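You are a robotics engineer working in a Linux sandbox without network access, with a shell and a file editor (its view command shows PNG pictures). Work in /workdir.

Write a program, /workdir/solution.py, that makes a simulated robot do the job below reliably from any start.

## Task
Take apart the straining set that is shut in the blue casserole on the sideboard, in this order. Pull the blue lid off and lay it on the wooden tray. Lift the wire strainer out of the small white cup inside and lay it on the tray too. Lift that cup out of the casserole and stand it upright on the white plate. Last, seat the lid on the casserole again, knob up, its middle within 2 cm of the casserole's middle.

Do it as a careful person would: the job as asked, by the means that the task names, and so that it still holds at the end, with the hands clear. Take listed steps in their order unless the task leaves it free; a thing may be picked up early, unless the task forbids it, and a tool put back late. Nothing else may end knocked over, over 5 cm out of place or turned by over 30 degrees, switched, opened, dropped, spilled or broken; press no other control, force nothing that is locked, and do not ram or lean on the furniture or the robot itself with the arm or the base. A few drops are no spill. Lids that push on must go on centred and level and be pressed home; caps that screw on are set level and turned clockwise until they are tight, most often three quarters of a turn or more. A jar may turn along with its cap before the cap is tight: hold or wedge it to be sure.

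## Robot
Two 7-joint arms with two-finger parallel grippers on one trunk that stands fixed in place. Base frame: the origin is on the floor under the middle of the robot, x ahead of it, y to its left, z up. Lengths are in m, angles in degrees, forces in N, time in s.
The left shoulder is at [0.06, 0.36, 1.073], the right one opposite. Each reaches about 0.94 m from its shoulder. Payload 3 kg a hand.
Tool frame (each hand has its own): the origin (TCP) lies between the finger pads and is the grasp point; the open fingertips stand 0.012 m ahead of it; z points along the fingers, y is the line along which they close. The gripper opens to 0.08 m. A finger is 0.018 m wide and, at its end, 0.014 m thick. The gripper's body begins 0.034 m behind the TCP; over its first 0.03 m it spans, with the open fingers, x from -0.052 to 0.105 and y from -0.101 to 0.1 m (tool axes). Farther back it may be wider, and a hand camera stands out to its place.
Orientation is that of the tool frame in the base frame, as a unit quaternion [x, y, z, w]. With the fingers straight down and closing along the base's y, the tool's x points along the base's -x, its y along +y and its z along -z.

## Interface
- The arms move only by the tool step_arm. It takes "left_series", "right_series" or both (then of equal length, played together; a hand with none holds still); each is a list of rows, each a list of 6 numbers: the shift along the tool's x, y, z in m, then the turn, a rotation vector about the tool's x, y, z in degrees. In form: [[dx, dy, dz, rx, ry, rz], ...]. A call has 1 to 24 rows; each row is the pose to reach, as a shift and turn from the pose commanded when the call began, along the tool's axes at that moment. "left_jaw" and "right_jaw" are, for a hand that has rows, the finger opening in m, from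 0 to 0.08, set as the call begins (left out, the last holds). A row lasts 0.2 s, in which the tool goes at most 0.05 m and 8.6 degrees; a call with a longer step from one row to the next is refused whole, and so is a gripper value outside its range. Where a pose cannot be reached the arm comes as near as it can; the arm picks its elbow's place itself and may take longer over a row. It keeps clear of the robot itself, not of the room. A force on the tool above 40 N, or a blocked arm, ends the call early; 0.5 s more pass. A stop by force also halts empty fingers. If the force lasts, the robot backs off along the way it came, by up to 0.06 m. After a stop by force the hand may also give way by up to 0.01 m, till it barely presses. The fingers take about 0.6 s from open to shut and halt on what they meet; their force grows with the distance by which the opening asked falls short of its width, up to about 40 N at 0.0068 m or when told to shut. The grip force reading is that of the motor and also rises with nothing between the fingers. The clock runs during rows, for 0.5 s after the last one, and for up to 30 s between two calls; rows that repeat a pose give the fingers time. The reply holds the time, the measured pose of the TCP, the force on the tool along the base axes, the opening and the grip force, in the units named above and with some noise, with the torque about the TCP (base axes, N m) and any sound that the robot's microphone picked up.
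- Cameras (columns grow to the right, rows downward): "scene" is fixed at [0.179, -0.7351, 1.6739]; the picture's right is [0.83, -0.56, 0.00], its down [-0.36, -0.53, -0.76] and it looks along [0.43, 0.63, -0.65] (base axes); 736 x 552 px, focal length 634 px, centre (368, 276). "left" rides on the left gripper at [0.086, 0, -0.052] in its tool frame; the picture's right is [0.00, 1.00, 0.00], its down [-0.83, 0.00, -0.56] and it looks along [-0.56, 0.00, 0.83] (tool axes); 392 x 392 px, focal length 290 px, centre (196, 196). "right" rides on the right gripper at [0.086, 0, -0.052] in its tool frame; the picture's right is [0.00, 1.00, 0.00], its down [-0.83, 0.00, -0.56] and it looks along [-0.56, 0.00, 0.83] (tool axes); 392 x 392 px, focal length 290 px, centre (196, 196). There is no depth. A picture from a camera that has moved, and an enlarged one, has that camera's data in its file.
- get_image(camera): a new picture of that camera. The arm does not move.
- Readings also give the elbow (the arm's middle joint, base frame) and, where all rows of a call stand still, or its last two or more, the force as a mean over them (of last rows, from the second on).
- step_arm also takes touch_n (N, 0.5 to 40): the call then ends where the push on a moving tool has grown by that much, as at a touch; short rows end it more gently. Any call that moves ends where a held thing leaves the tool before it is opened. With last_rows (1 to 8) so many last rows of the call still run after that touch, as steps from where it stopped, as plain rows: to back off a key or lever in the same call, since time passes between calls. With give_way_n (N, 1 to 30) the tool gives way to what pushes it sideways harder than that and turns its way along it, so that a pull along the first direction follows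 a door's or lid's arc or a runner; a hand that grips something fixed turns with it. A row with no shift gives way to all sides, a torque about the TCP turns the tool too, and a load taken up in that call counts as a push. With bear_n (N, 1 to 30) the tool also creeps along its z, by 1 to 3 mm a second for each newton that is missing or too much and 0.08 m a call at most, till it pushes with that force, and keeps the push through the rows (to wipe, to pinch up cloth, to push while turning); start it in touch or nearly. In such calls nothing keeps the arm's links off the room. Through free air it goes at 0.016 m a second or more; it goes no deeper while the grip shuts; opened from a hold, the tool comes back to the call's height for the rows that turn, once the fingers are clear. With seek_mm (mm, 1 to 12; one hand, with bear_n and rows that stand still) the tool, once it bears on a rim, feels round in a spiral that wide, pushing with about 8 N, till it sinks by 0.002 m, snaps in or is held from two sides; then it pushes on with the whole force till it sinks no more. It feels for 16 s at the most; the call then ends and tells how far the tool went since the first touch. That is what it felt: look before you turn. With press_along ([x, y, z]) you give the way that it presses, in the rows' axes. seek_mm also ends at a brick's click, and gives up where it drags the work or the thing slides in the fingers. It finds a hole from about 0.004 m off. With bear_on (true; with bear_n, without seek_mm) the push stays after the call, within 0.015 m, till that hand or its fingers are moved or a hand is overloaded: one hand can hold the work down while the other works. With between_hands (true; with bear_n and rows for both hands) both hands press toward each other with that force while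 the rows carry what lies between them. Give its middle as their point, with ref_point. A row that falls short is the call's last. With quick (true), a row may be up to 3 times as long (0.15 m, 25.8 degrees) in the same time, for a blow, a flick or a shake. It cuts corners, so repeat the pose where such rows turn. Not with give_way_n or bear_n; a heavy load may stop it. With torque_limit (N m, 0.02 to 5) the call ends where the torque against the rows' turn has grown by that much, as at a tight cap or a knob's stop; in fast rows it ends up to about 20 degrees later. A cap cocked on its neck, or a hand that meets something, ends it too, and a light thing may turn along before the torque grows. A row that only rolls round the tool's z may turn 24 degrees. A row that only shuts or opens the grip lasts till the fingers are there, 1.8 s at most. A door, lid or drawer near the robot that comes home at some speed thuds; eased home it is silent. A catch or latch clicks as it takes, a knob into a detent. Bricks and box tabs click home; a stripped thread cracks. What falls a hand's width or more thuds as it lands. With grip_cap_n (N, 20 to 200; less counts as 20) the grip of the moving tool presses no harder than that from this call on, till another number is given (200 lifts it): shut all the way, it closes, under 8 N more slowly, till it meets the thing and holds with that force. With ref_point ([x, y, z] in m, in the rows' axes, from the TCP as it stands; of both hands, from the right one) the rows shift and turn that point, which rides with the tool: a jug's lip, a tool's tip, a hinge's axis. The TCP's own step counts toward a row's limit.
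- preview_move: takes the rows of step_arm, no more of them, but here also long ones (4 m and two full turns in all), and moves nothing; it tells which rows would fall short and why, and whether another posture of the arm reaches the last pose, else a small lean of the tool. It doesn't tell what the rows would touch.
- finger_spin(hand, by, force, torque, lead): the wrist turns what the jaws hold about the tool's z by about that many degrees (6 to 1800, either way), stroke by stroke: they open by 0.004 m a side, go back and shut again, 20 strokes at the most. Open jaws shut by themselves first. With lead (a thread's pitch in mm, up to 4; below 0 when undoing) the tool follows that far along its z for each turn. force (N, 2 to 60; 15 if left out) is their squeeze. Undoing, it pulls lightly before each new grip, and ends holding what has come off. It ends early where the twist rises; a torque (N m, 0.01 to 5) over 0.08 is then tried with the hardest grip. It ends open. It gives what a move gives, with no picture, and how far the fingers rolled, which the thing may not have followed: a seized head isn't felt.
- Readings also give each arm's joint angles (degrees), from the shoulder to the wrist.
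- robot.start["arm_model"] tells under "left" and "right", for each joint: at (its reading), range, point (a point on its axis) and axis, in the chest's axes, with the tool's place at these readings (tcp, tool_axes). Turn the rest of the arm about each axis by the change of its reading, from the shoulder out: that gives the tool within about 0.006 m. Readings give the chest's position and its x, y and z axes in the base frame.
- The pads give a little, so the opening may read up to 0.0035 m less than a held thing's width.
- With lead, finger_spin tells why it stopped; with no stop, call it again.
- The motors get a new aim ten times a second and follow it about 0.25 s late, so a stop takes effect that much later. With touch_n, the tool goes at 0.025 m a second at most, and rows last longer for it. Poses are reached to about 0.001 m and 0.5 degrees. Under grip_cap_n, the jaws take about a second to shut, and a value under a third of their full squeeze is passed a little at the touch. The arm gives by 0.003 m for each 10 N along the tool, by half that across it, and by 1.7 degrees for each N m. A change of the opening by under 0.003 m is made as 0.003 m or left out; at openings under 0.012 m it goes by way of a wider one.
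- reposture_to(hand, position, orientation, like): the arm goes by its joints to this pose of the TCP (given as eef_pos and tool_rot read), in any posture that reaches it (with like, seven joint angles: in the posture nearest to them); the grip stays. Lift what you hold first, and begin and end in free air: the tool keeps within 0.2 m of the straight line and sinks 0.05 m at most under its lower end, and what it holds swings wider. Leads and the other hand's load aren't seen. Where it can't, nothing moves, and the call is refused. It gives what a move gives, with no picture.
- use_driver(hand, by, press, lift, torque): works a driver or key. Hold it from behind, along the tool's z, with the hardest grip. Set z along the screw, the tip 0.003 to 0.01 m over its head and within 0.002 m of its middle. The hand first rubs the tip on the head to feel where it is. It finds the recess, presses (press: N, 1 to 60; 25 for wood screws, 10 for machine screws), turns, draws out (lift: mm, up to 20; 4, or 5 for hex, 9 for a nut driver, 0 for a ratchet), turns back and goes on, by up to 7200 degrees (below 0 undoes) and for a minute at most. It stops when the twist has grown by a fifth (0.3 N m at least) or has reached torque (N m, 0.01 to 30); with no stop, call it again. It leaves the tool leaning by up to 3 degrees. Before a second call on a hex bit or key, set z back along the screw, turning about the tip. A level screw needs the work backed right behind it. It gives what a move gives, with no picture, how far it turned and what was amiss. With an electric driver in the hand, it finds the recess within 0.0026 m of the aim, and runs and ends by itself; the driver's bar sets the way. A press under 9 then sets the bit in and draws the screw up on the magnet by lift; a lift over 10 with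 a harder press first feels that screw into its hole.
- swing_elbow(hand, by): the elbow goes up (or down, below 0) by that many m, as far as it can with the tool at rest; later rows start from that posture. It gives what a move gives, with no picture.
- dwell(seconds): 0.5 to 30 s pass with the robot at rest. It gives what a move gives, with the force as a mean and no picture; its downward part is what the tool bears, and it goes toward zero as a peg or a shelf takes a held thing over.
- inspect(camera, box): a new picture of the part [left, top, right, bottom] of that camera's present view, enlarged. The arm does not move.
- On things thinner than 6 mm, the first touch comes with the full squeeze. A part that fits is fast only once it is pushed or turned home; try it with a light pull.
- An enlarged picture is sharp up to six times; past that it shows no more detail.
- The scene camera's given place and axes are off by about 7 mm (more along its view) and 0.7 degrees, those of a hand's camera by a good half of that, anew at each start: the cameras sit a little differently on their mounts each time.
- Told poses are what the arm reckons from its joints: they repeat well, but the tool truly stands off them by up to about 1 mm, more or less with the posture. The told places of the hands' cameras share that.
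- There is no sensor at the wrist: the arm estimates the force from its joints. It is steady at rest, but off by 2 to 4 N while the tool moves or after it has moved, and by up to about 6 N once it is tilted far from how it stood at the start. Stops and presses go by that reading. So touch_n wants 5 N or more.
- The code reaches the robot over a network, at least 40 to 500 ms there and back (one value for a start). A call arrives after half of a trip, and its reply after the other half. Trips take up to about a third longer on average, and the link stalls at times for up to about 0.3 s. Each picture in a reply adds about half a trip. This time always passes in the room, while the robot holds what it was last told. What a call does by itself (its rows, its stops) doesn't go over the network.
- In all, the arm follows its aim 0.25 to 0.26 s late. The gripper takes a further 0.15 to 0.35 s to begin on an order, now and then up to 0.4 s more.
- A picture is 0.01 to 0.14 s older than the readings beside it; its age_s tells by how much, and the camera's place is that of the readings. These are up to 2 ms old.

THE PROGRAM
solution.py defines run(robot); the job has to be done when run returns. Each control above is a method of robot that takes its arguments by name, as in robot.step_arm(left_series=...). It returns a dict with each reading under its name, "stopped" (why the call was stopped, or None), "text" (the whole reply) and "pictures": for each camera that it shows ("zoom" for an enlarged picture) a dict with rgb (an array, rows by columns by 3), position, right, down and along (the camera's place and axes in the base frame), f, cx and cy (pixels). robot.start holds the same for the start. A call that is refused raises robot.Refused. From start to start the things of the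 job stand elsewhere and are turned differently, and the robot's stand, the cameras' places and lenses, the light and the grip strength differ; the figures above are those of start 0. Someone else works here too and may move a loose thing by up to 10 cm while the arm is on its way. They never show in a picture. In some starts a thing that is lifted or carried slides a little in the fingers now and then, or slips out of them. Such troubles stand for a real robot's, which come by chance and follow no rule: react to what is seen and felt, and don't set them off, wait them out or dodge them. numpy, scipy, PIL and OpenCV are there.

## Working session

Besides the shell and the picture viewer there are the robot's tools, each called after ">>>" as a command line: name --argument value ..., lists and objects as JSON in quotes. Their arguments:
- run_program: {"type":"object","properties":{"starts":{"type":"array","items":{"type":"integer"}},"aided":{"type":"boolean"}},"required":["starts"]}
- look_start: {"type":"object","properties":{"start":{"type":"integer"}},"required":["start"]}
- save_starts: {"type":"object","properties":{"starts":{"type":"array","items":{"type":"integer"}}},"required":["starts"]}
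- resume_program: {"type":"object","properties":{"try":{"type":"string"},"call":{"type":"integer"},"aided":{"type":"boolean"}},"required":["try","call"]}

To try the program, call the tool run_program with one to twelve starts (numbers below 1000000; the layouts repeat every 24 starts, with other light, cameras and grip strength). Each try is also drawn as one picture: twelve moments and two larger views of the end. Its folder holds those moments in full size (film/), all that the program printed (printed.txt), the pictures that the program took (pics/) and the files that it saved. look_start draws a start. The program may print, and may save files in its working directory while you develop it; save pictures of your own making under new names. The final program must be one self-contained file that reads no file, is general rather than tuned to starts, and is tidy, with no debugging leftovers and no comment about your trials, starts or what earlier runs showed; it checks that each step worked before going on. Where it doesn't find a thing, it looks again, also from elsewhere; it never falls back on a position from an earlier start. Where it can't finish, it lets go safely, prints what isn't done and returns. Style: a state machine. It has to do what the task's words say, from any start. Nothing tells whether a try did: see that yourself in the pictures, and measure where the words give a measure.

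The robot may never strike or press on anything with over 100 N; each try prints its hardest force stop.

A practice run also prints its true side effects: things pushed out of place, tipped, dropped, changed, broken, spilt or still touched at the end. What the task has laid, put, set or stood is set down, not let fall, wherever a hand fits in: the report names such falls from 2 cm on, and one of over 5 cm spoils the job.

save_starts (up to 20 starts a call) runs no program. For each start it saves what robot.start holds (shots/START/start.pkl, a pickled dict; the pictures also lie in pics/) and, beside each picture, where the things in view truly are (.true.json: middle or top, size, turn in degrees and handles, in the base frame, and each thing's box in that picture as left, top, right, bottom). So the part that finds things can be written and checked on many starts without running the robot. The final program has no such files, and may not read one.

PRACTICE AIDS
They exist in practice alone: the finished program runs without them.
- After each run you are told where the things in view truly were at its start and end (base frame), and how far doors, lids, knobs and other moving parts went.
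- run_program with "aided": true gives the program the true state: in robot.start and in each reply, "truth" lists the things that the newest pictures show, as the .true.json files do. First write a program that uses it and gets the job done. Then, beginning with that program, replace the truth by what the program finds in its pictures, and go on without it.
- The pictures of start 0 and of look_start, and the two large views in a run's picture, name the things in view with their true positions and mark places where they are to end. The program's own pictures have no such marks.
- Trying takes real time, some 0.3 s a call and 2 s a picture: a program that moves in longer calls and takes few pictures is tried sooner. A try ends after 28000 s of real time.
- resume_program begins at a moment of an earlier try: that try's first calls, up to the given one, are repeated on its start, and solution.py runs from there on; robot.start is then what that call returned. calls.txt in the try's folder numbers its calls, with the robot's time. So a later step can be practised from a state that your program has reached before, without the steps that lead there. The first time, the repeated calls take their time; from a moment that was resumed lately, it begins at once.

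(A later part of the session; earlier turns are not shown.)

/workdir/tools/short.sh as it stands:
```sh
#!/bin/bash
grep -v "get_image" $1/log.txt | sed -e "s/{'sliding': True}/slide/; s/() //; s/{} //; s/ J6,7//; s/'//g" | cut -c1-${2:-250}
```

```bash
cd /workdir && python3 tools/rep.py 015; tools/short.sh runs/015_start17 220 | head -36
```

```text
015_start17 t=451 MB 345.336 cpu 13.889565873 | low: cup:4 0.56/0.38 | held:
== LOOK stand the cup on the plate t=284
  #1 t284.9 right rows 3 pos [0.3159, -0.3378, 1.2476] F [-1.4, 0.7, -0.8] T [-0.24, -0.16, 0.09] w 0.0797 g 0 [86.8, -49.0] 
  #2 t287.0 left rows 5 {left_jaw: 0.08} pos [0.6807, -0.0593, 1.0045] F [0.0, 0.0, 1.8] T [0.2, -0.11, -0.06] w 0.0799 g 0 [83.6, -39.2] 
  #3 t288.2 left rows 3 pos [0.6365, -0.0178, 1.0684] F [0.8, 0.2, 1.5] T [0.07, -0.07, 0.06] w 0.0799 g 0 [78.0, -53.3] 
  #5 t290.5 left rows 8 pos [0.5979, -0.0397, 1.0687] F [1.0, 0.7, 1.0] T [0.1, -0.05, 0.12] w 0.0799 g 0 [80.5, -3.7] 
  #7 t292.8 left rows 8 pos [0.5887, -0.0825, 1.0682] F [1.6, 1.3, 0.8] T [0.11, 0.17, -0.09] w 0.0799 g 0 [79.5, 45.3] 
  LOCATE cup views [0, 1, 2] r 0.12 -> ok [0.7015 -0.0864 0.8719 | -0.0 -0.8 -1.0] score 0.77 sup 0.91 seen 3.00 true [0.7, -0.087, 0.849] [0.826, 0.872] tilt 0 err 1.5 0.6 0.4s
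  LOCATE casserole views [0, 1, 2] r 0.12 slide -> ok [0.6862 -0.0699 0.9310 | 0.0 0.0 0.0] score 0.69 sup 0.83 seen 2.44 true [0.684, -0.07, 0.876] [0.82, 0.931] tilt 0 err 2.2 0.1 0.4s
  plan left cost 5.7 hold [0.0000 0.0425 -0.0070 | -0.0 -12.0 180.0] grasp [0.6965 -0.0625 0.8644 | 11.2 -12.5 -176.1] release [0.6813 0.2439 0.8630 | 160.0 -12.0 180.0] rest [0.6958 0.2838 0.8700 | 160.0 0.0 0.0]
== GRASP stand the cup on the plate t=293
  #9 t295.9 right rows 3 pos [0.2951, -0.3179, 1.2519] F [-0.8, 0.3, -1.4] T [-0.1, -0.2, 0.07] w 0.0797 g 0 [90.5, -60.1] 
  #10 t297.6 left rows 5 {left_jaw: 0.068} pos [0.5895, -0.0828, 1.0688] F [0.1, -1.2, 1.6] T [0.41, -0.01, -0.03] w 0.0679 g 0 [79.6, 45.1] 
  #11 t303.0 left rows 24 pos [0.6845, -0.0649, 1.012] F [0.2, -0.2, 2.1] T [0.24, 0.01, -0.01] w 0.0679 g 0 [64.9, -108.3] 
  #12 t304.2 left rows 3 pos [0.6964, -0.0622, 1.0049] F [0.0, -0.5, 0.3] T [0.31, 0.06, 0.04] w 0.0679 g 0 [64.3, -126.9] 
  STAYS cup views [3] thought [0.7015 -0.0864 0.8719 | -0.0 -0.8 -1.0] sup 0.92 seen 1.00 drift 1.9
  LOCATE cup views [3] r 0.12 slide -> ok [0.7000 -0.0852 0.8719 | -0.0 -0.8 -1.0] score 0.78 sup 0.92 seen 1.00 true [0.7, -0.087, 0.849] [0.826, 0.872] tilt 0 err 0.0 1.8 0.1s
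  #14 t309.9 left rows 24 {touch_n: 7.0} pos [0.6974, -0.0632, 0.8887] F [-0.8, 0.4, 0.5] T [0.17, -0.15, 0.05] w 0.0679 g 0 [52.6, -123.6] 
  #15 t310.6 left rows 1 {touch_n: 7.0} pos [0.6964, -0.0644, 0.8845] F [-0.2, 0.3, 1.9] T [0.15, -0.15, 0.08] w 0.0679 g 0 [52.2, -123.4] 
  #16 t313.4 left rows 11 {touch_n: 7.0} pos [0.6971, -0.0624, 0.864] F [0.1, 0.4, 2.4] T [0.04, 0.03, 0.22] w 0.0679 g 0 [50.0, -123.2] 
  STAYS cup views [4] thought [0.7015 -0.0864 0.8719 | -0.0 -0.8 -1.0] sup 0.56 seen 0.38 drift 1.1
  LOCATE cup views [4] r 0.12 slide -> ok [0.7009 -0.0863 0.8719 | -0.0 -0.8 -1.0] score 0.49 sup 0.61 seen 0.38 true [0.7, -0.087, 0.849] [0.826, 0.872] tilt 0 err 0.9 0.7 0.1s
  #18 t315.9 left rows 5 {left_jaw: 0.0} pos [0.6974, -0.0642, 0.868] F [-0.1, -0.7, 5.8] T [-0.35, -0.11, 0.05] w 0.0067 g 30 [48.9, -123.4] 
  #19 t319.3 left rows 14 pos [0.6963, -0.0634, 1.0008] F [0.7, 0.9, -0.5] T [0.13, 0.07, 0.04] w 0.0060 g 30 [66.0, -126.6] 
== CARRY stand the cup on the plate t=319
  #20 t324.3 left rows 22 pos [0.6823, 0.2434, 1.0057] F [0.0, 0.3, 0.1] T [0.02, -0.12, 0.08] w 0.0055 g 30 [75.6, -15.3] 
  HELD cup thought [0.6970 0.2832 1.0128 | 159.7 0.1 -0.2] true [0.695, 0.282, 0.987] [0.961, 1.014] 4 60.0
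  STAYS plate views [5, 6, 7] thought [0.6958 0.2838 0.8400 | 0.0 0.0 0.0] sup 0.95 seen 2.45 drift 3.6
  LOCATE plate views [5, 6, 7] r 0.12 slide -> ok [0.6961 0.2837 0.8400 | 0.0 0.0 0.0] score 2.12 sup 0.88 seen 2.45 true [0.696, 0.282, 0.83] [0.82, 0.841] tilt 0 err 0.1 1.7 0.4s
== SET_DOWN stand the cup on the plate t=324
  #24 t330.5 left rows 24 {touch_n: 7.0} pos [0.6815, 0.2438, 0.8886] F [-0.4, 0.0, 0.4] T [0.08, -0.11, 0.18] w 0.0055 g 30 [62.6, -16.9] 
  #25 t331.5 left rows 2 {touch_n: 7.0} pos [0.6814, 0.244, 0.883] F [0.3, 0.3, -1.6] T [0.07, 0.0, 0.14] w 0.0055 g 30 [62.0, -16.9] 
  #26 t334.5 left rows 11 {touch_n: 7.0} pos [0.6818, 0.2437, 0.8661] F [1.3, 0.9, 0.7] T [0.04, 0.0, 0.07] w 0.0055 g 30 [60.1, -16.7] STOP row 11 (left hand): the force on the tool changed by as much as 
  #27 t335.8 left rows 2 {touch_n: 7.0} pos [0.6817, 0.2437, 0.8664] F [1.3, 0.4, 0.2] T [0.15, 0.02, 0.0] w 0.0055 g 30 [60.7, -16.8] STOP row 2 (left hand): the force on the tool changed by as much as w
  HELD cup thought [0.6962 0.2836 0.8736 | 160.0 -0.1 -0.3] true [0.694, 0.282, 0.849] [0.823, 0.874] 3 61.0
  STAYS plate views [8, 9, 10] thought [0.6958 0.2838 0.8400 | 0.0 0.0 0.0] sup 0.98 seen 1.45 drift 3.3
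  LOCATE plate views [8, 9, 10] r 0.12 slide -> ok [0.6957 0.2845 0.8400 | 0.0 0.0 0.0] score 2.06 sup 0.96 seen 1.38 true [0.696, 0.282, 0.83] [0.82, 0.841] tilt 0 err -0.3 2.5 0.4s
```

```bash
cd /workdir && wc -l src/*.py && cat src/1_geometry.py src/2_things.py
```

```text
  127 src/1_geometry.py
  164 src/2_things.py
  274 src/3_sight.py
  105 src/4_hand.py
  316 src/5_plan.py
  135 src/6_body.py
  320 src/7_job.py
 1441 total
"""Take the straining set out of the blue casserole and shut the casserole again.

A state machine (class Job) does the four transfers in turn: the lid to the tray, the
strainer to the tray, the cup to the plate, the lid back on the casserole. Things are
found by fitting their outlines to the pictures; grips and set-down places are chosen
for reach and for the hand's clearance; every transfer is checked by grip, touch and
sight, and done again if it did not work.

Lengths are in m, angles in degrees, forces in N. A pose is a 4 x 4 matrix in the base
frame, and most functions take whole stacks of poses.
"""
from contextlib import suppress
from dataclasses import dataclass, field
from enum import Enum, auto
from itertools import product

import cv2
import numpy as np
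from scipy.optimize import least_squares
from scipy.spatial import ConvexHull
from scipy.spatial.transform import Rotation


# ------------------------------------------------------------------------ geometry

def shift(x=0.0, y=0.0, z=0.0):
    """Pure translations; the arguments broadcast."""
    offset = np.stack(np.broadcast_arrays(x, y, z), -1)
    poses = np.tile(np.eye(4), offset.shape[:-1] + (1, 1))
    poses[..., :3, 3] = offset
    return poses


def turn(x=0.0, y=0.0, z=0.0):
    """Pure rotations by a rotation vector; the arguments broadcast."""
    vector = np.stack(np.broadcast_arrays(x, y, z), -1).astype(float)
    poses = np.tile(np.eye(4), vector.shape[:-1] + (1, 1))
    matrices = Rotation.from_rotvec(vector.reshape(-1, 3), degrees=True).as_matrix()
    poses[..., :3, :3] = matrices.reshape(vector.shape + (3,))
    return poses


def make_pose(position, rotation):
    pose = shift(*position)
    pose[:3, :3] = rotation.as_matrix()
    return pose


def nudge(poses, steps):
    """Poses shifted along the base axes and turned about their own, by rows of six."""
    steps = np.moveaxis(steps, -1, 0)
    return shift(*steps[:3]) @ poses @ turn(*steps[3:])


def raised(poses, height):
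    return shift(z=height) @ poses


def inverse(poses):
    return np.linalg.inv(poses)


def place_of(poses):
    return poses[..., :3, 3]


def transform(poses, points):
    return points @ np.swapaxes(poses[..., :3, :3], -1, -2) + poses[..., None, :3, 3]


def rotation_vector(pose):
    return Rotation.from_matrix(pose[:3, :3]).as_rotvec(degrees=True)


def lean_of(poses):
    """Angle between a pose's z axis and the vertical."""
    return np.degrees(np.arccos(np.clip(poses[..., 2, 2], -1, 1)))


def gap_xy(a, b):
    return np.linalg.norm(place_of(a)[..., :2] - place_of(b)[..., :2], axis=-1)


def dot(a, b):
    return (a * b).sum(-1)


def unit(vectors):
    return vectors / np.maximum(np.linalg.norm(vectors, axis=-1, keepdims=True), 1e-9)


def wrap(angle, middle=0.0):
    return (angle - middle + 180) % 360 - 180 + middle


def ramp(value, zero, one):
    return np.clip((value - zero) / (one - zero), 0, 1)


def grid(*axes):
    """All combinations of the given values, as one flat array for each axis."""
    return [values.ravel() for values in np.meshgrid(*axes, indexing="ij")]


def span(half, step):
    count = int(round(half / step))
    return np.arange(-count, count + 1) * step


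def circle(radius, z=0.0, count=48):
    """Points and tangents of a circle about the z axis."""
    angle = np.linspace(0, 2 * np.pi, count, endpoint=False)
    cos, sin = np.cos(angle), np.sin(angle)
    return np.c_[radius * cos, radius * sin, np.full(count, z)], np.c_[-sin, cos, 0 * cos]


def line(start, end, count):
    """Points and tangents along a straight edge."""
    start, end = np.array(start, float), np.array(end, float)
    share = (np.arange(count)[:, None] + 0.5) / count
    return start + share * (end - start), np.tile(unit(end - start), (count, 1))


def box(xs, ys, zs):
    return np.array(list(product(xs, ys, zs)), float)


# -------------------------------------------------------------------------- things

TOP = 0.82                  # height of the sideboard's top
POT_RIM = 0.111             # heights over the sideboard's top
POT_FLOOR = 0.006
TRAY_FLOOR = 0.009
PLATE_RIM = 0.020
PLATE_FLOOR = 0.004
TRAY_INSIDE = np.array([0.219, 0.144])      # half length and half width within the walls
LID_RADIUS = 0.1224
LID_SKIRT = 0.0095          # the lid's rim over its lowest edge
LID_SEATED = 0.0025         # the lid's rim over the casserole's when it is shut
KNOB_GRIP = 0.040           # where the knob is gripped, over the lid's rim
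CUP_HEIGHT = 0.046
CUP_WALL = 0.0425           # radius of the middle of the cup's wall
CUP_GRIP = 0.007            # how far under its rim the wall is gripped
SIEVE_RING = 0.0335
SIEVE_WALL = 0.0325         # radius of the middle of the bowl's wall, just under the ring
SIEVE_FLARE = 9.0           # how much that wall leans outward
SIEVE_GRIPS = (0.058, 0.08, 0.1)        # places on the handle, from the middle of the ring
SIEVE_LENGTH = 0.14         # from the middle of the ring to the end of the handle
SIEVE_DEPTH = 0.037         # the ring's middle over a flat top that the strainer lies on
SIEVE_PITCH = 13.0          # slope of the handle when it lies there


@dataclass
class Shape:
    """A thing's outline, colours and solid parts, in its own frame."""
    curves: list            # (points, tangents[, direction from which they are seen])
    patches: list           # (points, colour, weight)
    coarse: float           # widest and narrowest blur of its edges in the search
    fine: float
    rings: list             # solids: (inner radius, outer radius, top)
    blocks: list = field(default_factory=list)      # (x, y, half x, half y, top)
    border: str = None      # if given, only edges at the border of that colour count
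    flat: bool = False      # seen edge-on, a flat outline would fit any straight edge

    def __post_init__(self):
        self.round = not self.blocks
        self.points = np.concatenate([curve[0] for curve in self.curves])
        self.tangents = np.concatenate([curve[1] for curve in self.curves])
        self.facing = np.concatenate([np.tile(curve[2] if len(curve) > 2 else (0, 0, 0),
                                              (len(curve[0]), 1)) for curve in self.curves])

    def misfit(self, pose, other):
        """How far the outline at one pose lies from that at the other, at the most."""
        if self.round:
            other = other @ turn(z=rotation_vector(inverse(other) @ pose)[2])
        apart = transform(pose, self.points) - transform(other, self.points)
        return np.linalg.norm(apart, axis=1).max()

    def distance(self, pose, points, flat=False):
        """From base-frame points to the solids; with flat, as seen from above."""
        x, y, z = np.moveaxis(transform(inverse(pose), points), -1, 0)
        radius = np.hypot(x, y)
        parts = [(np.maximum(inner - radius, radius - outer), top)
                 for inner, outer, top in self.rings]
        parts += [(np.maximum(abs(x - bx) - half_x, abs(y - by) - half_y), top)
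                  for bx, by, half_x, half_y, top in self.blocks]
        nearest = np.inf
        for beside, top in parts:
            above = -1.0 if flat else z - top
            outside = np.hypot(np.maximum(beside, 0), np.maximum(above, 0))
            nearest = np.minimum(nearest, outside + np.minimum(np.maximum(beside, above), 0))
        return nearest


def tray_shape():
    """Origin under the middle of the floor, x along the long side."""
    length, width, side, end = 0.23, 0.155, 0.044, 0.062
    curves, blocks = [], []
    for s in (-1, 1):
        curves += [
            (*line((-length, s * width, 0), (length, s * width, 0), 20), (0, s, 0)),
            (*line((-length, s * width, side), (length, s * width, side), 20), (0, -s, 0)),
            (*line((s * length, -width, 0), (s * length, width, 0), 16), (s, 0, 0)),
            (*line((s * length, -0.07, end), (s * length, 0.07, end), 8), (-s, 0, 0))]
        curves += [(*line((s * length, t * 0.075, end), (s * length, t * width, side), 4),
                    (-s, 0, 0)) for t in (-1, 1)]
        blocks += [(0, s * 0.1495, length, 0.0055, side), (s * 0.2245, 0, 0.0055, width, end)]
    inside = np.r_[box(span(0.2, 0.1), (-0.149, 0.149), (0.006, side - 0.006)),
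                   box((-0.224, 0.224), (-0.13, 0.13), (0.006, side - 0.004)),
                   box((-0.224, 0.224), (-0.06, 0, 0.06), (0.006, end - 0.006))]
    around = np.r_[box(span(0.2, 0.1), (-0.2, 0.2), [0.02]),
                   box((-0.28, 0.28), (-0.11, 0, 0.11), [0.02])]
    return Shape(curves, [(inside, "wood", 1.5), (around, "wood", -1.5)], 0.012, 0.001, [],
                 blocks + [(0, 0, length, width, TRAY_FLOOR)], "wood")


def strainer_shape():
    """Origin in the middle of the ring, x along the handle, z out of the bowl."""
    curves = [circle(SIEVE_RING, count=36), line((-0.0465, -0.005, 0), (-0.0465, 0.005, 0), 1),
              line((SIEVE_LENGTH, -0.004, 0), (SIEVE_LENGTH, 0.004, 0), 1)]
    for s in (-1, 1):
        curves += [line((0.037, s * 0.0097, 0), (0.053, s * 0.006, 0), 3),
                   line((0.053, s * 0.006, 0), (0.133, s * 0.008, 0), 11),
                   line((-0.044, s * 0.0075, 0), (-0.037, s * 0.0075, 0), 1)]
    return Shape(curves, [], 0.004, 0.0016, [(-1, 0.036, 0.002)],
                 [(0.046, 0, 0.095, 0.01, 0.002)], flat=True)


# Round things have their origin in the middle of the rim.
SHAPES = {
    "lid": Shape([circle(LID_RADIUS, count=72), circle(0.0198, 0.0455, 12)],
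                 [(np.r_[circle(0.06, 0.015, 8)[0], circle(0.1, 0.006, 16)[0]], "blue", 1.0),
                  (circle(0.008, 0.05, 4)[0], "blue", -0.4)], 0.01, 0.0007,
                 [(-1, 0.123, 0.01), (-1, 0.09, 0.017), (-1, 0.055, 0.023), (-1, 0.021, 0.052)]),
    "casserole": Shape([circle(0.12, count=72)],
                       [(circle(0.09, 0, 16)[0], "blue", -0.5),
                        (circle(0.1, 0, 16)[0], "dark", -0.5)], 0.01, 0.0008,
                       [(0.114, 0.155, 0), (-1, 0.12, POT_FLOOR - POT_RIM)]),
    "plate": Shape([circle(0.105, count=60)],
                   [(np.r_[circle(0.06, -0.01, 6)[0], circle(0.09, 0, 12)[0]], "white", 1.0),
                    (circle(0.125, 0, 16)[0], "dark", 0.7)], 0.01, 0.0007,
                   [(0.075, 0.105, 0.001), (-1, 0.1, PLATE_FLOOR - PLATE_RIM)]),
    "cup": Shape([circle(CUP_WALL)], [], 0.004, 0.002,
                 [(0.04, 0.045, 0.002), (-1, 0.045, -0.038)]),
    "tray": tray_shape(),
    "strainer": strainer_shape(),
}

# How each thing may lie: (height over the sideboard's top, slope, roll).
STANCES = {
    "lid": [(POT_RIM + LID_SEATED, 0, 0), (TRAY_FLOOR + LID_SKIRT, 0, 0),
            (0.04, 10, 0), (0.075, 20, 0), (POT_RIM, 12, 0)],
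    "casserole": [(POT_RIM, 0, 0)],
    "plate": [(PLATE_RIM, 0, 0)],
    "cup": [(POT_FLOOR + CUP_HEIGHT, 0, 0), (0.058, 12, 0)],
    "tray": [(0, 0, 0)],
    "strainer": [(0.07, 12, 0), (0.055, 0, 0), (TRAY_FLOOR + 0.002, 0, 0)]
    + [(height, slope, roll) for height, slope in ((0.085, 21), (0.046, SIEVE_PITCH))
       for roll in (0, -70, 70)],
}
# How far the things that are carried reach below their outline.
BELOW = {"lid": 0.004, "cup": CUP_HEIGHT, "strainer": 0.025}
# The leeway of a search, as the six numbers of nudge().
FREEDOM = {
    "lid": np.array([0.012, 0.012, 0.008, 4, 4, 0]),
    "casserole": np.array([0.012, 0.012, 0, 0, 0, 0]),
    "plate": np.array([0.012, 0.012, 0, 0, 0, 0]),
    "cup": np.array([0.004, 0.004, 0.003, 2, 2, 0]),
    "tray": np.array([0.02, 0.02, 0, 0, 0, 7]),
    "strainer": np.array([0.005, 0.005, 0.005, 5, 5, 4]),
}
SLIDING = np.array([1, 1, 0, 0, 0, 1])      # the part of that leeway that keeps it level
SETTLING = np.array([0.002, 0.002, 0.001, 0.5, 0.5, 0.5])   # leeway of a thing that has stayed


def bulk_of(name):
    """Points round a thing that is carried."""
    return np.r_[SHAPES[name].points, SHAPES[name].points - (0, 0, BELOW[name])]


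def stances(name, place):
    """The poses that a thing may have at that place."""
    poses = []
    for height, slope, roll in STANCES[name]:
        step = {"tray": 15, "strainer": 8}.get(name, 45 if slope else 360)
        headings = np.arange(0, 180 if name == "tray" else 360, step)
        poses.append(shift(*place[:2], TOP + height) @ turn(z=headings) @ turn(y=slope)
                     @ turn(x=roll))
    return np.concatenate(poses)
```

```bash
cd /workdir && cat src/3_sight.py
```

```text
# --------------------------------------------------------------------------- sight

MOUNT_LEEWAY = np.array([0.003, 0.003, 0.006, 0.3, 0.3, 0.3])   # of a hand's camera
# The least likeness and support at which a thing counts as found.
CONVINCING = {"lid": (0.6, 0.6), "casserole": (0.2, 0.7), "plate": (1.2, 0.6),
              "cup": (0.25, 0.5), "tray": (0.7, 0.5), "strainer": (0.3, 0.64)}
LEAST_SEEN = 0.25           # of a thing's outline, summed over the views
OUT_OF_VIEW = np.float32(-1e4)


class View:
    """One picture, with its camera and the image measures that outlines are fitted to."""

    def __init__(self, camera, picture, mounts):
        self.camera = camera
        self.mounts = mounts        # by camera: how it truly sits against what is told
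        axes = np.array([picture["right"], picture["down"], picture["along"]]).T
        self.told = make_pose(picture["position"], Rotation.from_matrix(axes))
        self.focal = picture["f"]
        self.centre = np.array([picture["cx"], picture["cy"]], np.float32) - 0.5
        self.rgb = picture["rgb"]
        self.free = np.ones(self.rgb.shape[:2], np.float32)
        self.cache = {}

        tone = cv2.GaussianBlur(np.sqrt(self.rgb / np.float32(255)), (0, 0), 0.8)
        dx = cv2.Sobel(tone, cv2.CV_32F, 1, 0) / 8
        dy = cv2.Sobel(tone, cv2.CV_32F, 0, 1) / 8
        self.energy = (dx * dx + dy * dy).sum(-1)
        self.grain = 6 * float(np.quantile(self.energy, 0.4)) + 2e-5
        # Edge directions as doubled angles, so that both flanks of a wire agree.
        self.direction = np.dstack([(dy * dy - dx * dx).sum(-1), -2 * (dx * dy).sum(-1)])

    @property
    def pose(self):
        return self.told @ self.mounts[self.camera]

    def pixels(self, points):
        """Picture places of points in the camera's frame; far off for those behind it."""
        depth = points[..., 2:]
        places = self.centre + self.focal * points[..., :2] / np.maximum(depth, 0.01)
        return np.where(depth > 0.01, places, OUT_OF_VIEW)

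    def hide(self, points, radius):
        """Leave out of all fits what lies behind a convex body about these points."""
        local = transform(inverse(self.pose), points)
        local = local[local[:, 2] > 0.02]
        if len(local):
            spread = (local[:, None] + circle(radius, count=12)[0]).reshape(-1, 3)
            outline = cv2.convexHull(self.pixels(spread).clip(-3e4, 3e4).astype(np.int32))
            cv2.fillConvexPoly(self.free, outline, 0.0)

    def colour(self, name):
        """How blue, wood, white or dark each pixel is, from 0 to 1, and whether it is free."""
        if name not in self.cache:
            smooth = cv2.GaussianBlur(self.rgb.astype(np.float32), (0, 0), 2)
            red, green, blue = np.moveaxis(np.log(smooth + 4), -1, 0)
            if name == "blue":
                share = ramp(blue - red, 0.45, 0.65) * ramp(blue - green, 0.02, 0.14)
            elif name == "wood":
                share = ramp(red - blue, 0.28, 0.45) * ramp(red - green, -0.14, -0.04)
            elif name == "white":
                share = ramp(green, 4.2, 4.6) * ramp(abs(blue - green + 0.05), 0.24, 0.14)
            else:
                share = ramp(green, 4.3, 3.9)
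            self.cache[name] = np.dstack([share, self.free]).astype(np.float32)
        return self.cache[name]

    def edges(self, blur, distance, border, even):
        """The edge field, blurred by so many metres at that distance, and what is free.

        With a border, only edges round that colour count; with even, faint and strong alike.
        """
        level = max(round(2 * np.log2(blur * self.focal / max(distance, 0.05))), -1)
        if (level, border, even) not in self.cache:
            sigma = 2 ** (level / 2)
            power = self.energy + self.grain
            scale = max(1.0, sigma / 2) / power if even else 1 / np.sqrt(power * self.grain)
            if border:
                step = cv2.morphologyEx(self.colour(border)[..., 0], cv2.MORPH_GRADIENT,
                                        np.ones((9, 9), np.uint8))
                scale = scale * ramp(step, 0.1, 0.5)
            flow = cv2.GaussianBlur(self.direction * (scale * self.free)[..., None], (0, 0), sigma)
            self.cache[level, border, even] = np.dstack([flow, self.free]).astype(np.float32)
        return self.cache[level, border, even]


def sample(image, places):
    places = places.astype(np.float32)
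    return cv2.remap(image, places[..., 0], places[..., 1], cv2.INTER_LINEAR)


def outline_in(view, shape, poses, every=1):
    """Picture places and directions of a shape's outline, and which of it faces the camera."""
    local = (inverse(view.pose) @ poses).astype(np.float32)
    turned = np.swapaxes(local[..., :3, :3], -1, -2)
    points = transform(local, shape.points[::every].astype(np.float32))
    tangents = shape.tangents[::every].astype(np.float32) @ turned
    facing = (shape.facing[::every].astype(np.float32) @ turned * points).sum(-1) <= 0
    along = unit(tangents[..., :2] * points[..., 2:] - points[..., :2] * tangents[..., 2:])
    places = view.pixels(points)
    if shape.flat:
        places[abs(dot(turned[..., 2, :], unit(place_of(local)))) < 0.35] = OUT_OF_VIEW
    return places, along, facing


def agreement(flow, along):
    """How well the sampled edge field runs along the given directions."""
    x, y = along[..., 0], along[..., 1]
    return flow[..., 0] * (x * x - y * y) + flow[..., 1] * 2 * x * y


def distance_from(view, poses):
    return float(np.median(np.linalg.norm(place_of(poses) - place_of(view.pose), axis=-1)))


def likeness(shape, poses, views, blur, every=1):
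    """For each pose, how much the pictures look as if the shape stood there."""
    if len(poses) > 8000:
        return np.concatenate([likeness(shape, part, views, blur, every)
                               for part in np.array_split(poses, len(poses) // 4000)])
    found, seen = 0.0, 0.15 * len(shape.points[::every])
    for view in views:
        places, along, facing = outline_in(view, shape, poses, every)
        flow = sample(view.edges(blur, distance_from(view, poses), shape.border, True), places)
        found = found + (np.minimum(agreement(flow, along), 0.9) * facing).sum(-1)
        seen = seen + (np.maximum(flow[..., 2], 0.25) * facing).sum(-1)
    score = found / seen
    for points, colour, weight in shape.patches:
        found, seen = 0.0, 0.15 * len(points)
        for view in views:
            local = (inverse(view.pose) @ poses).astype(np.float32)
            share = sample(view.colour(colour), view.pixels(transform(local, points)))
            found = found + (share[..., 0] * share[..., 1]).sum(-1)
            seen = seen + share[..., 1].sum(-1)
        score = score + weight * found / seen
    return score


def nearest_edges(view, shape, pose, reach):
    """For each outline point, the best edge across it within so many pixels (more close up)."""
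    places, along, facing = outline_in(view, shape, pose)
    across = np.c_[-along[:, 1], along[:, 0]]
    distance = distance_from(view, pose)
    offsets = span(reach * max(1.0, 0.25 / max(distance, 0.08)) + 0.5, 0.5)
    flow = sample(view.edges(shape.fine, distance, shape.border, False),
                  places[:, None] + offsets[:, None] * across[:, None])
    strength = agreement(flow, along[:, None])
    best = strength[:, 1:-1].argmax(1) + 1
    before, peak, after = (strength[np.arange(len(best)), best + k] for k in (-1, 0, 1))
    offset = offsets[best] + 0.25 * (before - after) / np.minimum(before - 2 * peak + after, -1e-6)
    seen = facing & (flow[..., 2].min(1) > 0.99)
    good = seen & (peak > 0.35) & (peak >= np.maximum(before, after))
    return places + offset[:, None] * across, across, good, seen


def solve(sightings, mounts=None):
    """Least-squares fit of outlines to matched edges; returns the poses.

    A sighting is (shape, pose, freedom, matches), and a match is (view, its nearest_edges).
    If the cameras' mounts are given, these are fitted too.
    """
    cameras = list(mounts or ())
    leeway = np.array([sighting[2] for sighting in sightings]
                      + [MOUNT_LEEWAY * (2 if name == "scene" else 1) for name in cameras])
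    loose = leeway > 0

    def poses_for(values):
        steps = np.zeros(leeway.shape)
        steps[loose] = values * leeway[loose]
        for camera, step in zip(cameras, steps[len(sightings):]):
            mounts[camera] = nudge(np.eye(4), step)
        return [nudge(sighting[1], step) for sighting, step in zip(sightings, steps)]

    def misfit(values):
        errors = [np.zeros(0)]
        for pose, (shape, _, _, matches) in zip(poses_for(values), sightings):
            for view, (target, across, good, _) in matches:
                places = view.pixels(transform(inverse(view.pose) @ pose, shape.points))
                errors.append(dot(places - target, across)[good])
        errors = np.concatenate(errors)
        return np.r_[values, 0.7 * np.sign(errors) * np.sqrt(np.log1p((errors / 0.7) ** 2))]

    return poses_for(least_squares(misfit, np.zeros(loose.sum()), max_nfev=40, ftol=1e-4).x)


def fit(shape, pose, freedom, views):
    """Draw a pose that is nearly right onto the edges."""
    for reach in (4, 2.5, 2):
        matches = [(view, nearest_edges(view, shape, pose, reach)) for view in views]
        pose = solve([(shape, pose, freedom, matches)])[0]
    return pose


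def support(shape, pose, views):
    """The share of the visible outline that lies on edges, and how much of it is visible."""
    matches = [nearest_edges(view, shape, pose, 2) for view in views]
    good = sum(match[2].sum() for match in matches)
    seen = sum(match[3].sum() for match in matches)
    return good / max(seen, 1), seen / len(shape.points)


def search(shape, seeds, freedom, views, keep=8):
    """The poses near the seeds that match the pictures best, and their likenesses."""
    random = np.random.default_rng(0)
    scores = likeness(shape, seeds, views, shape.coarse, every=2)
    best = []
    while len(best) < keep and scores.max() > -np.inf:
        best.append(seeds[scores.argmax()])
        apart = np.linalg.norm(place_of(seeds) - place_of(best[-1]), axis=-1)
        scores[apart < 3 * shape.coarse] = -np.inf
    best = np.array(best)
    for scale in np.geomspace(1, 0.12, 9):
        steps = random.normal(size=(len(best), 120, 6)) * freedom * scale
        steps[:, 0] = 0
        tries = nudge(best[:, None], steps)
        blur = max(shape.coarse * scale, shape.fine, 0.002)
        scores = likeness(shape, tries.reshape(-1, 4, 4), views, blur).reshape(len(best), -1)
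        best = tries[np.arange(len(best)), scores.argmax(1)]
    return best, scores.max(1)


def locate(name, views, guesses, radius, sliding=False, rough=False, slack=0.0):
    """The thing's pose within that radius of one of the guesses, or None if it isn't seen.

    With sliding it keeps the guess's height and slope, but for the slack; with rough, the
    cameras need not agree.
    """
    shape, freedom = SHAPES[name], FREEDOM[name] * (SLIDING if sliding else 1) + slack
    x, y = grid(*[span(radius, 1.5 * freedom[0])] * 2)
    near = np.hypot(x, y) <= radius + freedom[0]
    seeds = (shift(x[near], y[near])[:, None] @ guesses).reshape(-1, 4, 4)
    least_score, least_share = CONVINCING[name]
    best, most = None, 0.0
    for pose, score in zip(*search(shape, seeds, freedom, views)):
        if score >= least_score and score + 1 > most:
            pose = fit(shape, pose, freedom, views)
            share, seen = support(shape, pose, views)
            share = 1.0 if rough else share
            if seen >= LEAST_SEEN and share >= least_share and score + share > most:
                best, most = pose, score + share
    for view in views:
        view.cache.clear()
    upside_down = best is not None and lean_of(best) > 90
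    return best @ turn(x=180) if upside_down else best      # a flat outline looks the same so


def adjust_cameras(guesses, views, mounts):
    """Fit the cameras' mounts and the poses of the named things to many views at once.

    Returns the poses by name, or None if the pictures do not agree.
    """
    sightings = []
    for name, guess in guesses.items():
        shape, matches = SHAPES[name], []
        for view in views:
            seeming = locate(name, [view], guess[None], 0.06, sliding=True,
                             slack=np.array([0, 0, 0.008, 0.7, 0.7, 0]))
            if seeming is not None and support(shape, seeming, [view])[0] > 0.7:
                matches.append((view, nearest_edges(view, shape, seeming, 2)))
        if len(matches) < 2:
            return None
        sightings.append((shape, guess, 2 * FREEDOM[name] * SLIDING, matches))
    for _ in range(2):
        sightings = [(shape, pose, freedom, [(view, nearest_edges(view, shape, pose, 2.5))
                                             for view, _ in matches])
                     for pose, (shape, _, freedom, matches)
                     in zip(solve(sightings, mounts), sightings)]
    for (shape, pose, _, matches), camera in product(sightings, mounts):
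        share, seen = support(shape, pose, [view for view, _ in matches if view.camera == camera])
        if seen > 0.8 and share < 0.55:
            return None
    return {name: sighting[1] for name, sighting in zip(guesses, sightings)}
```

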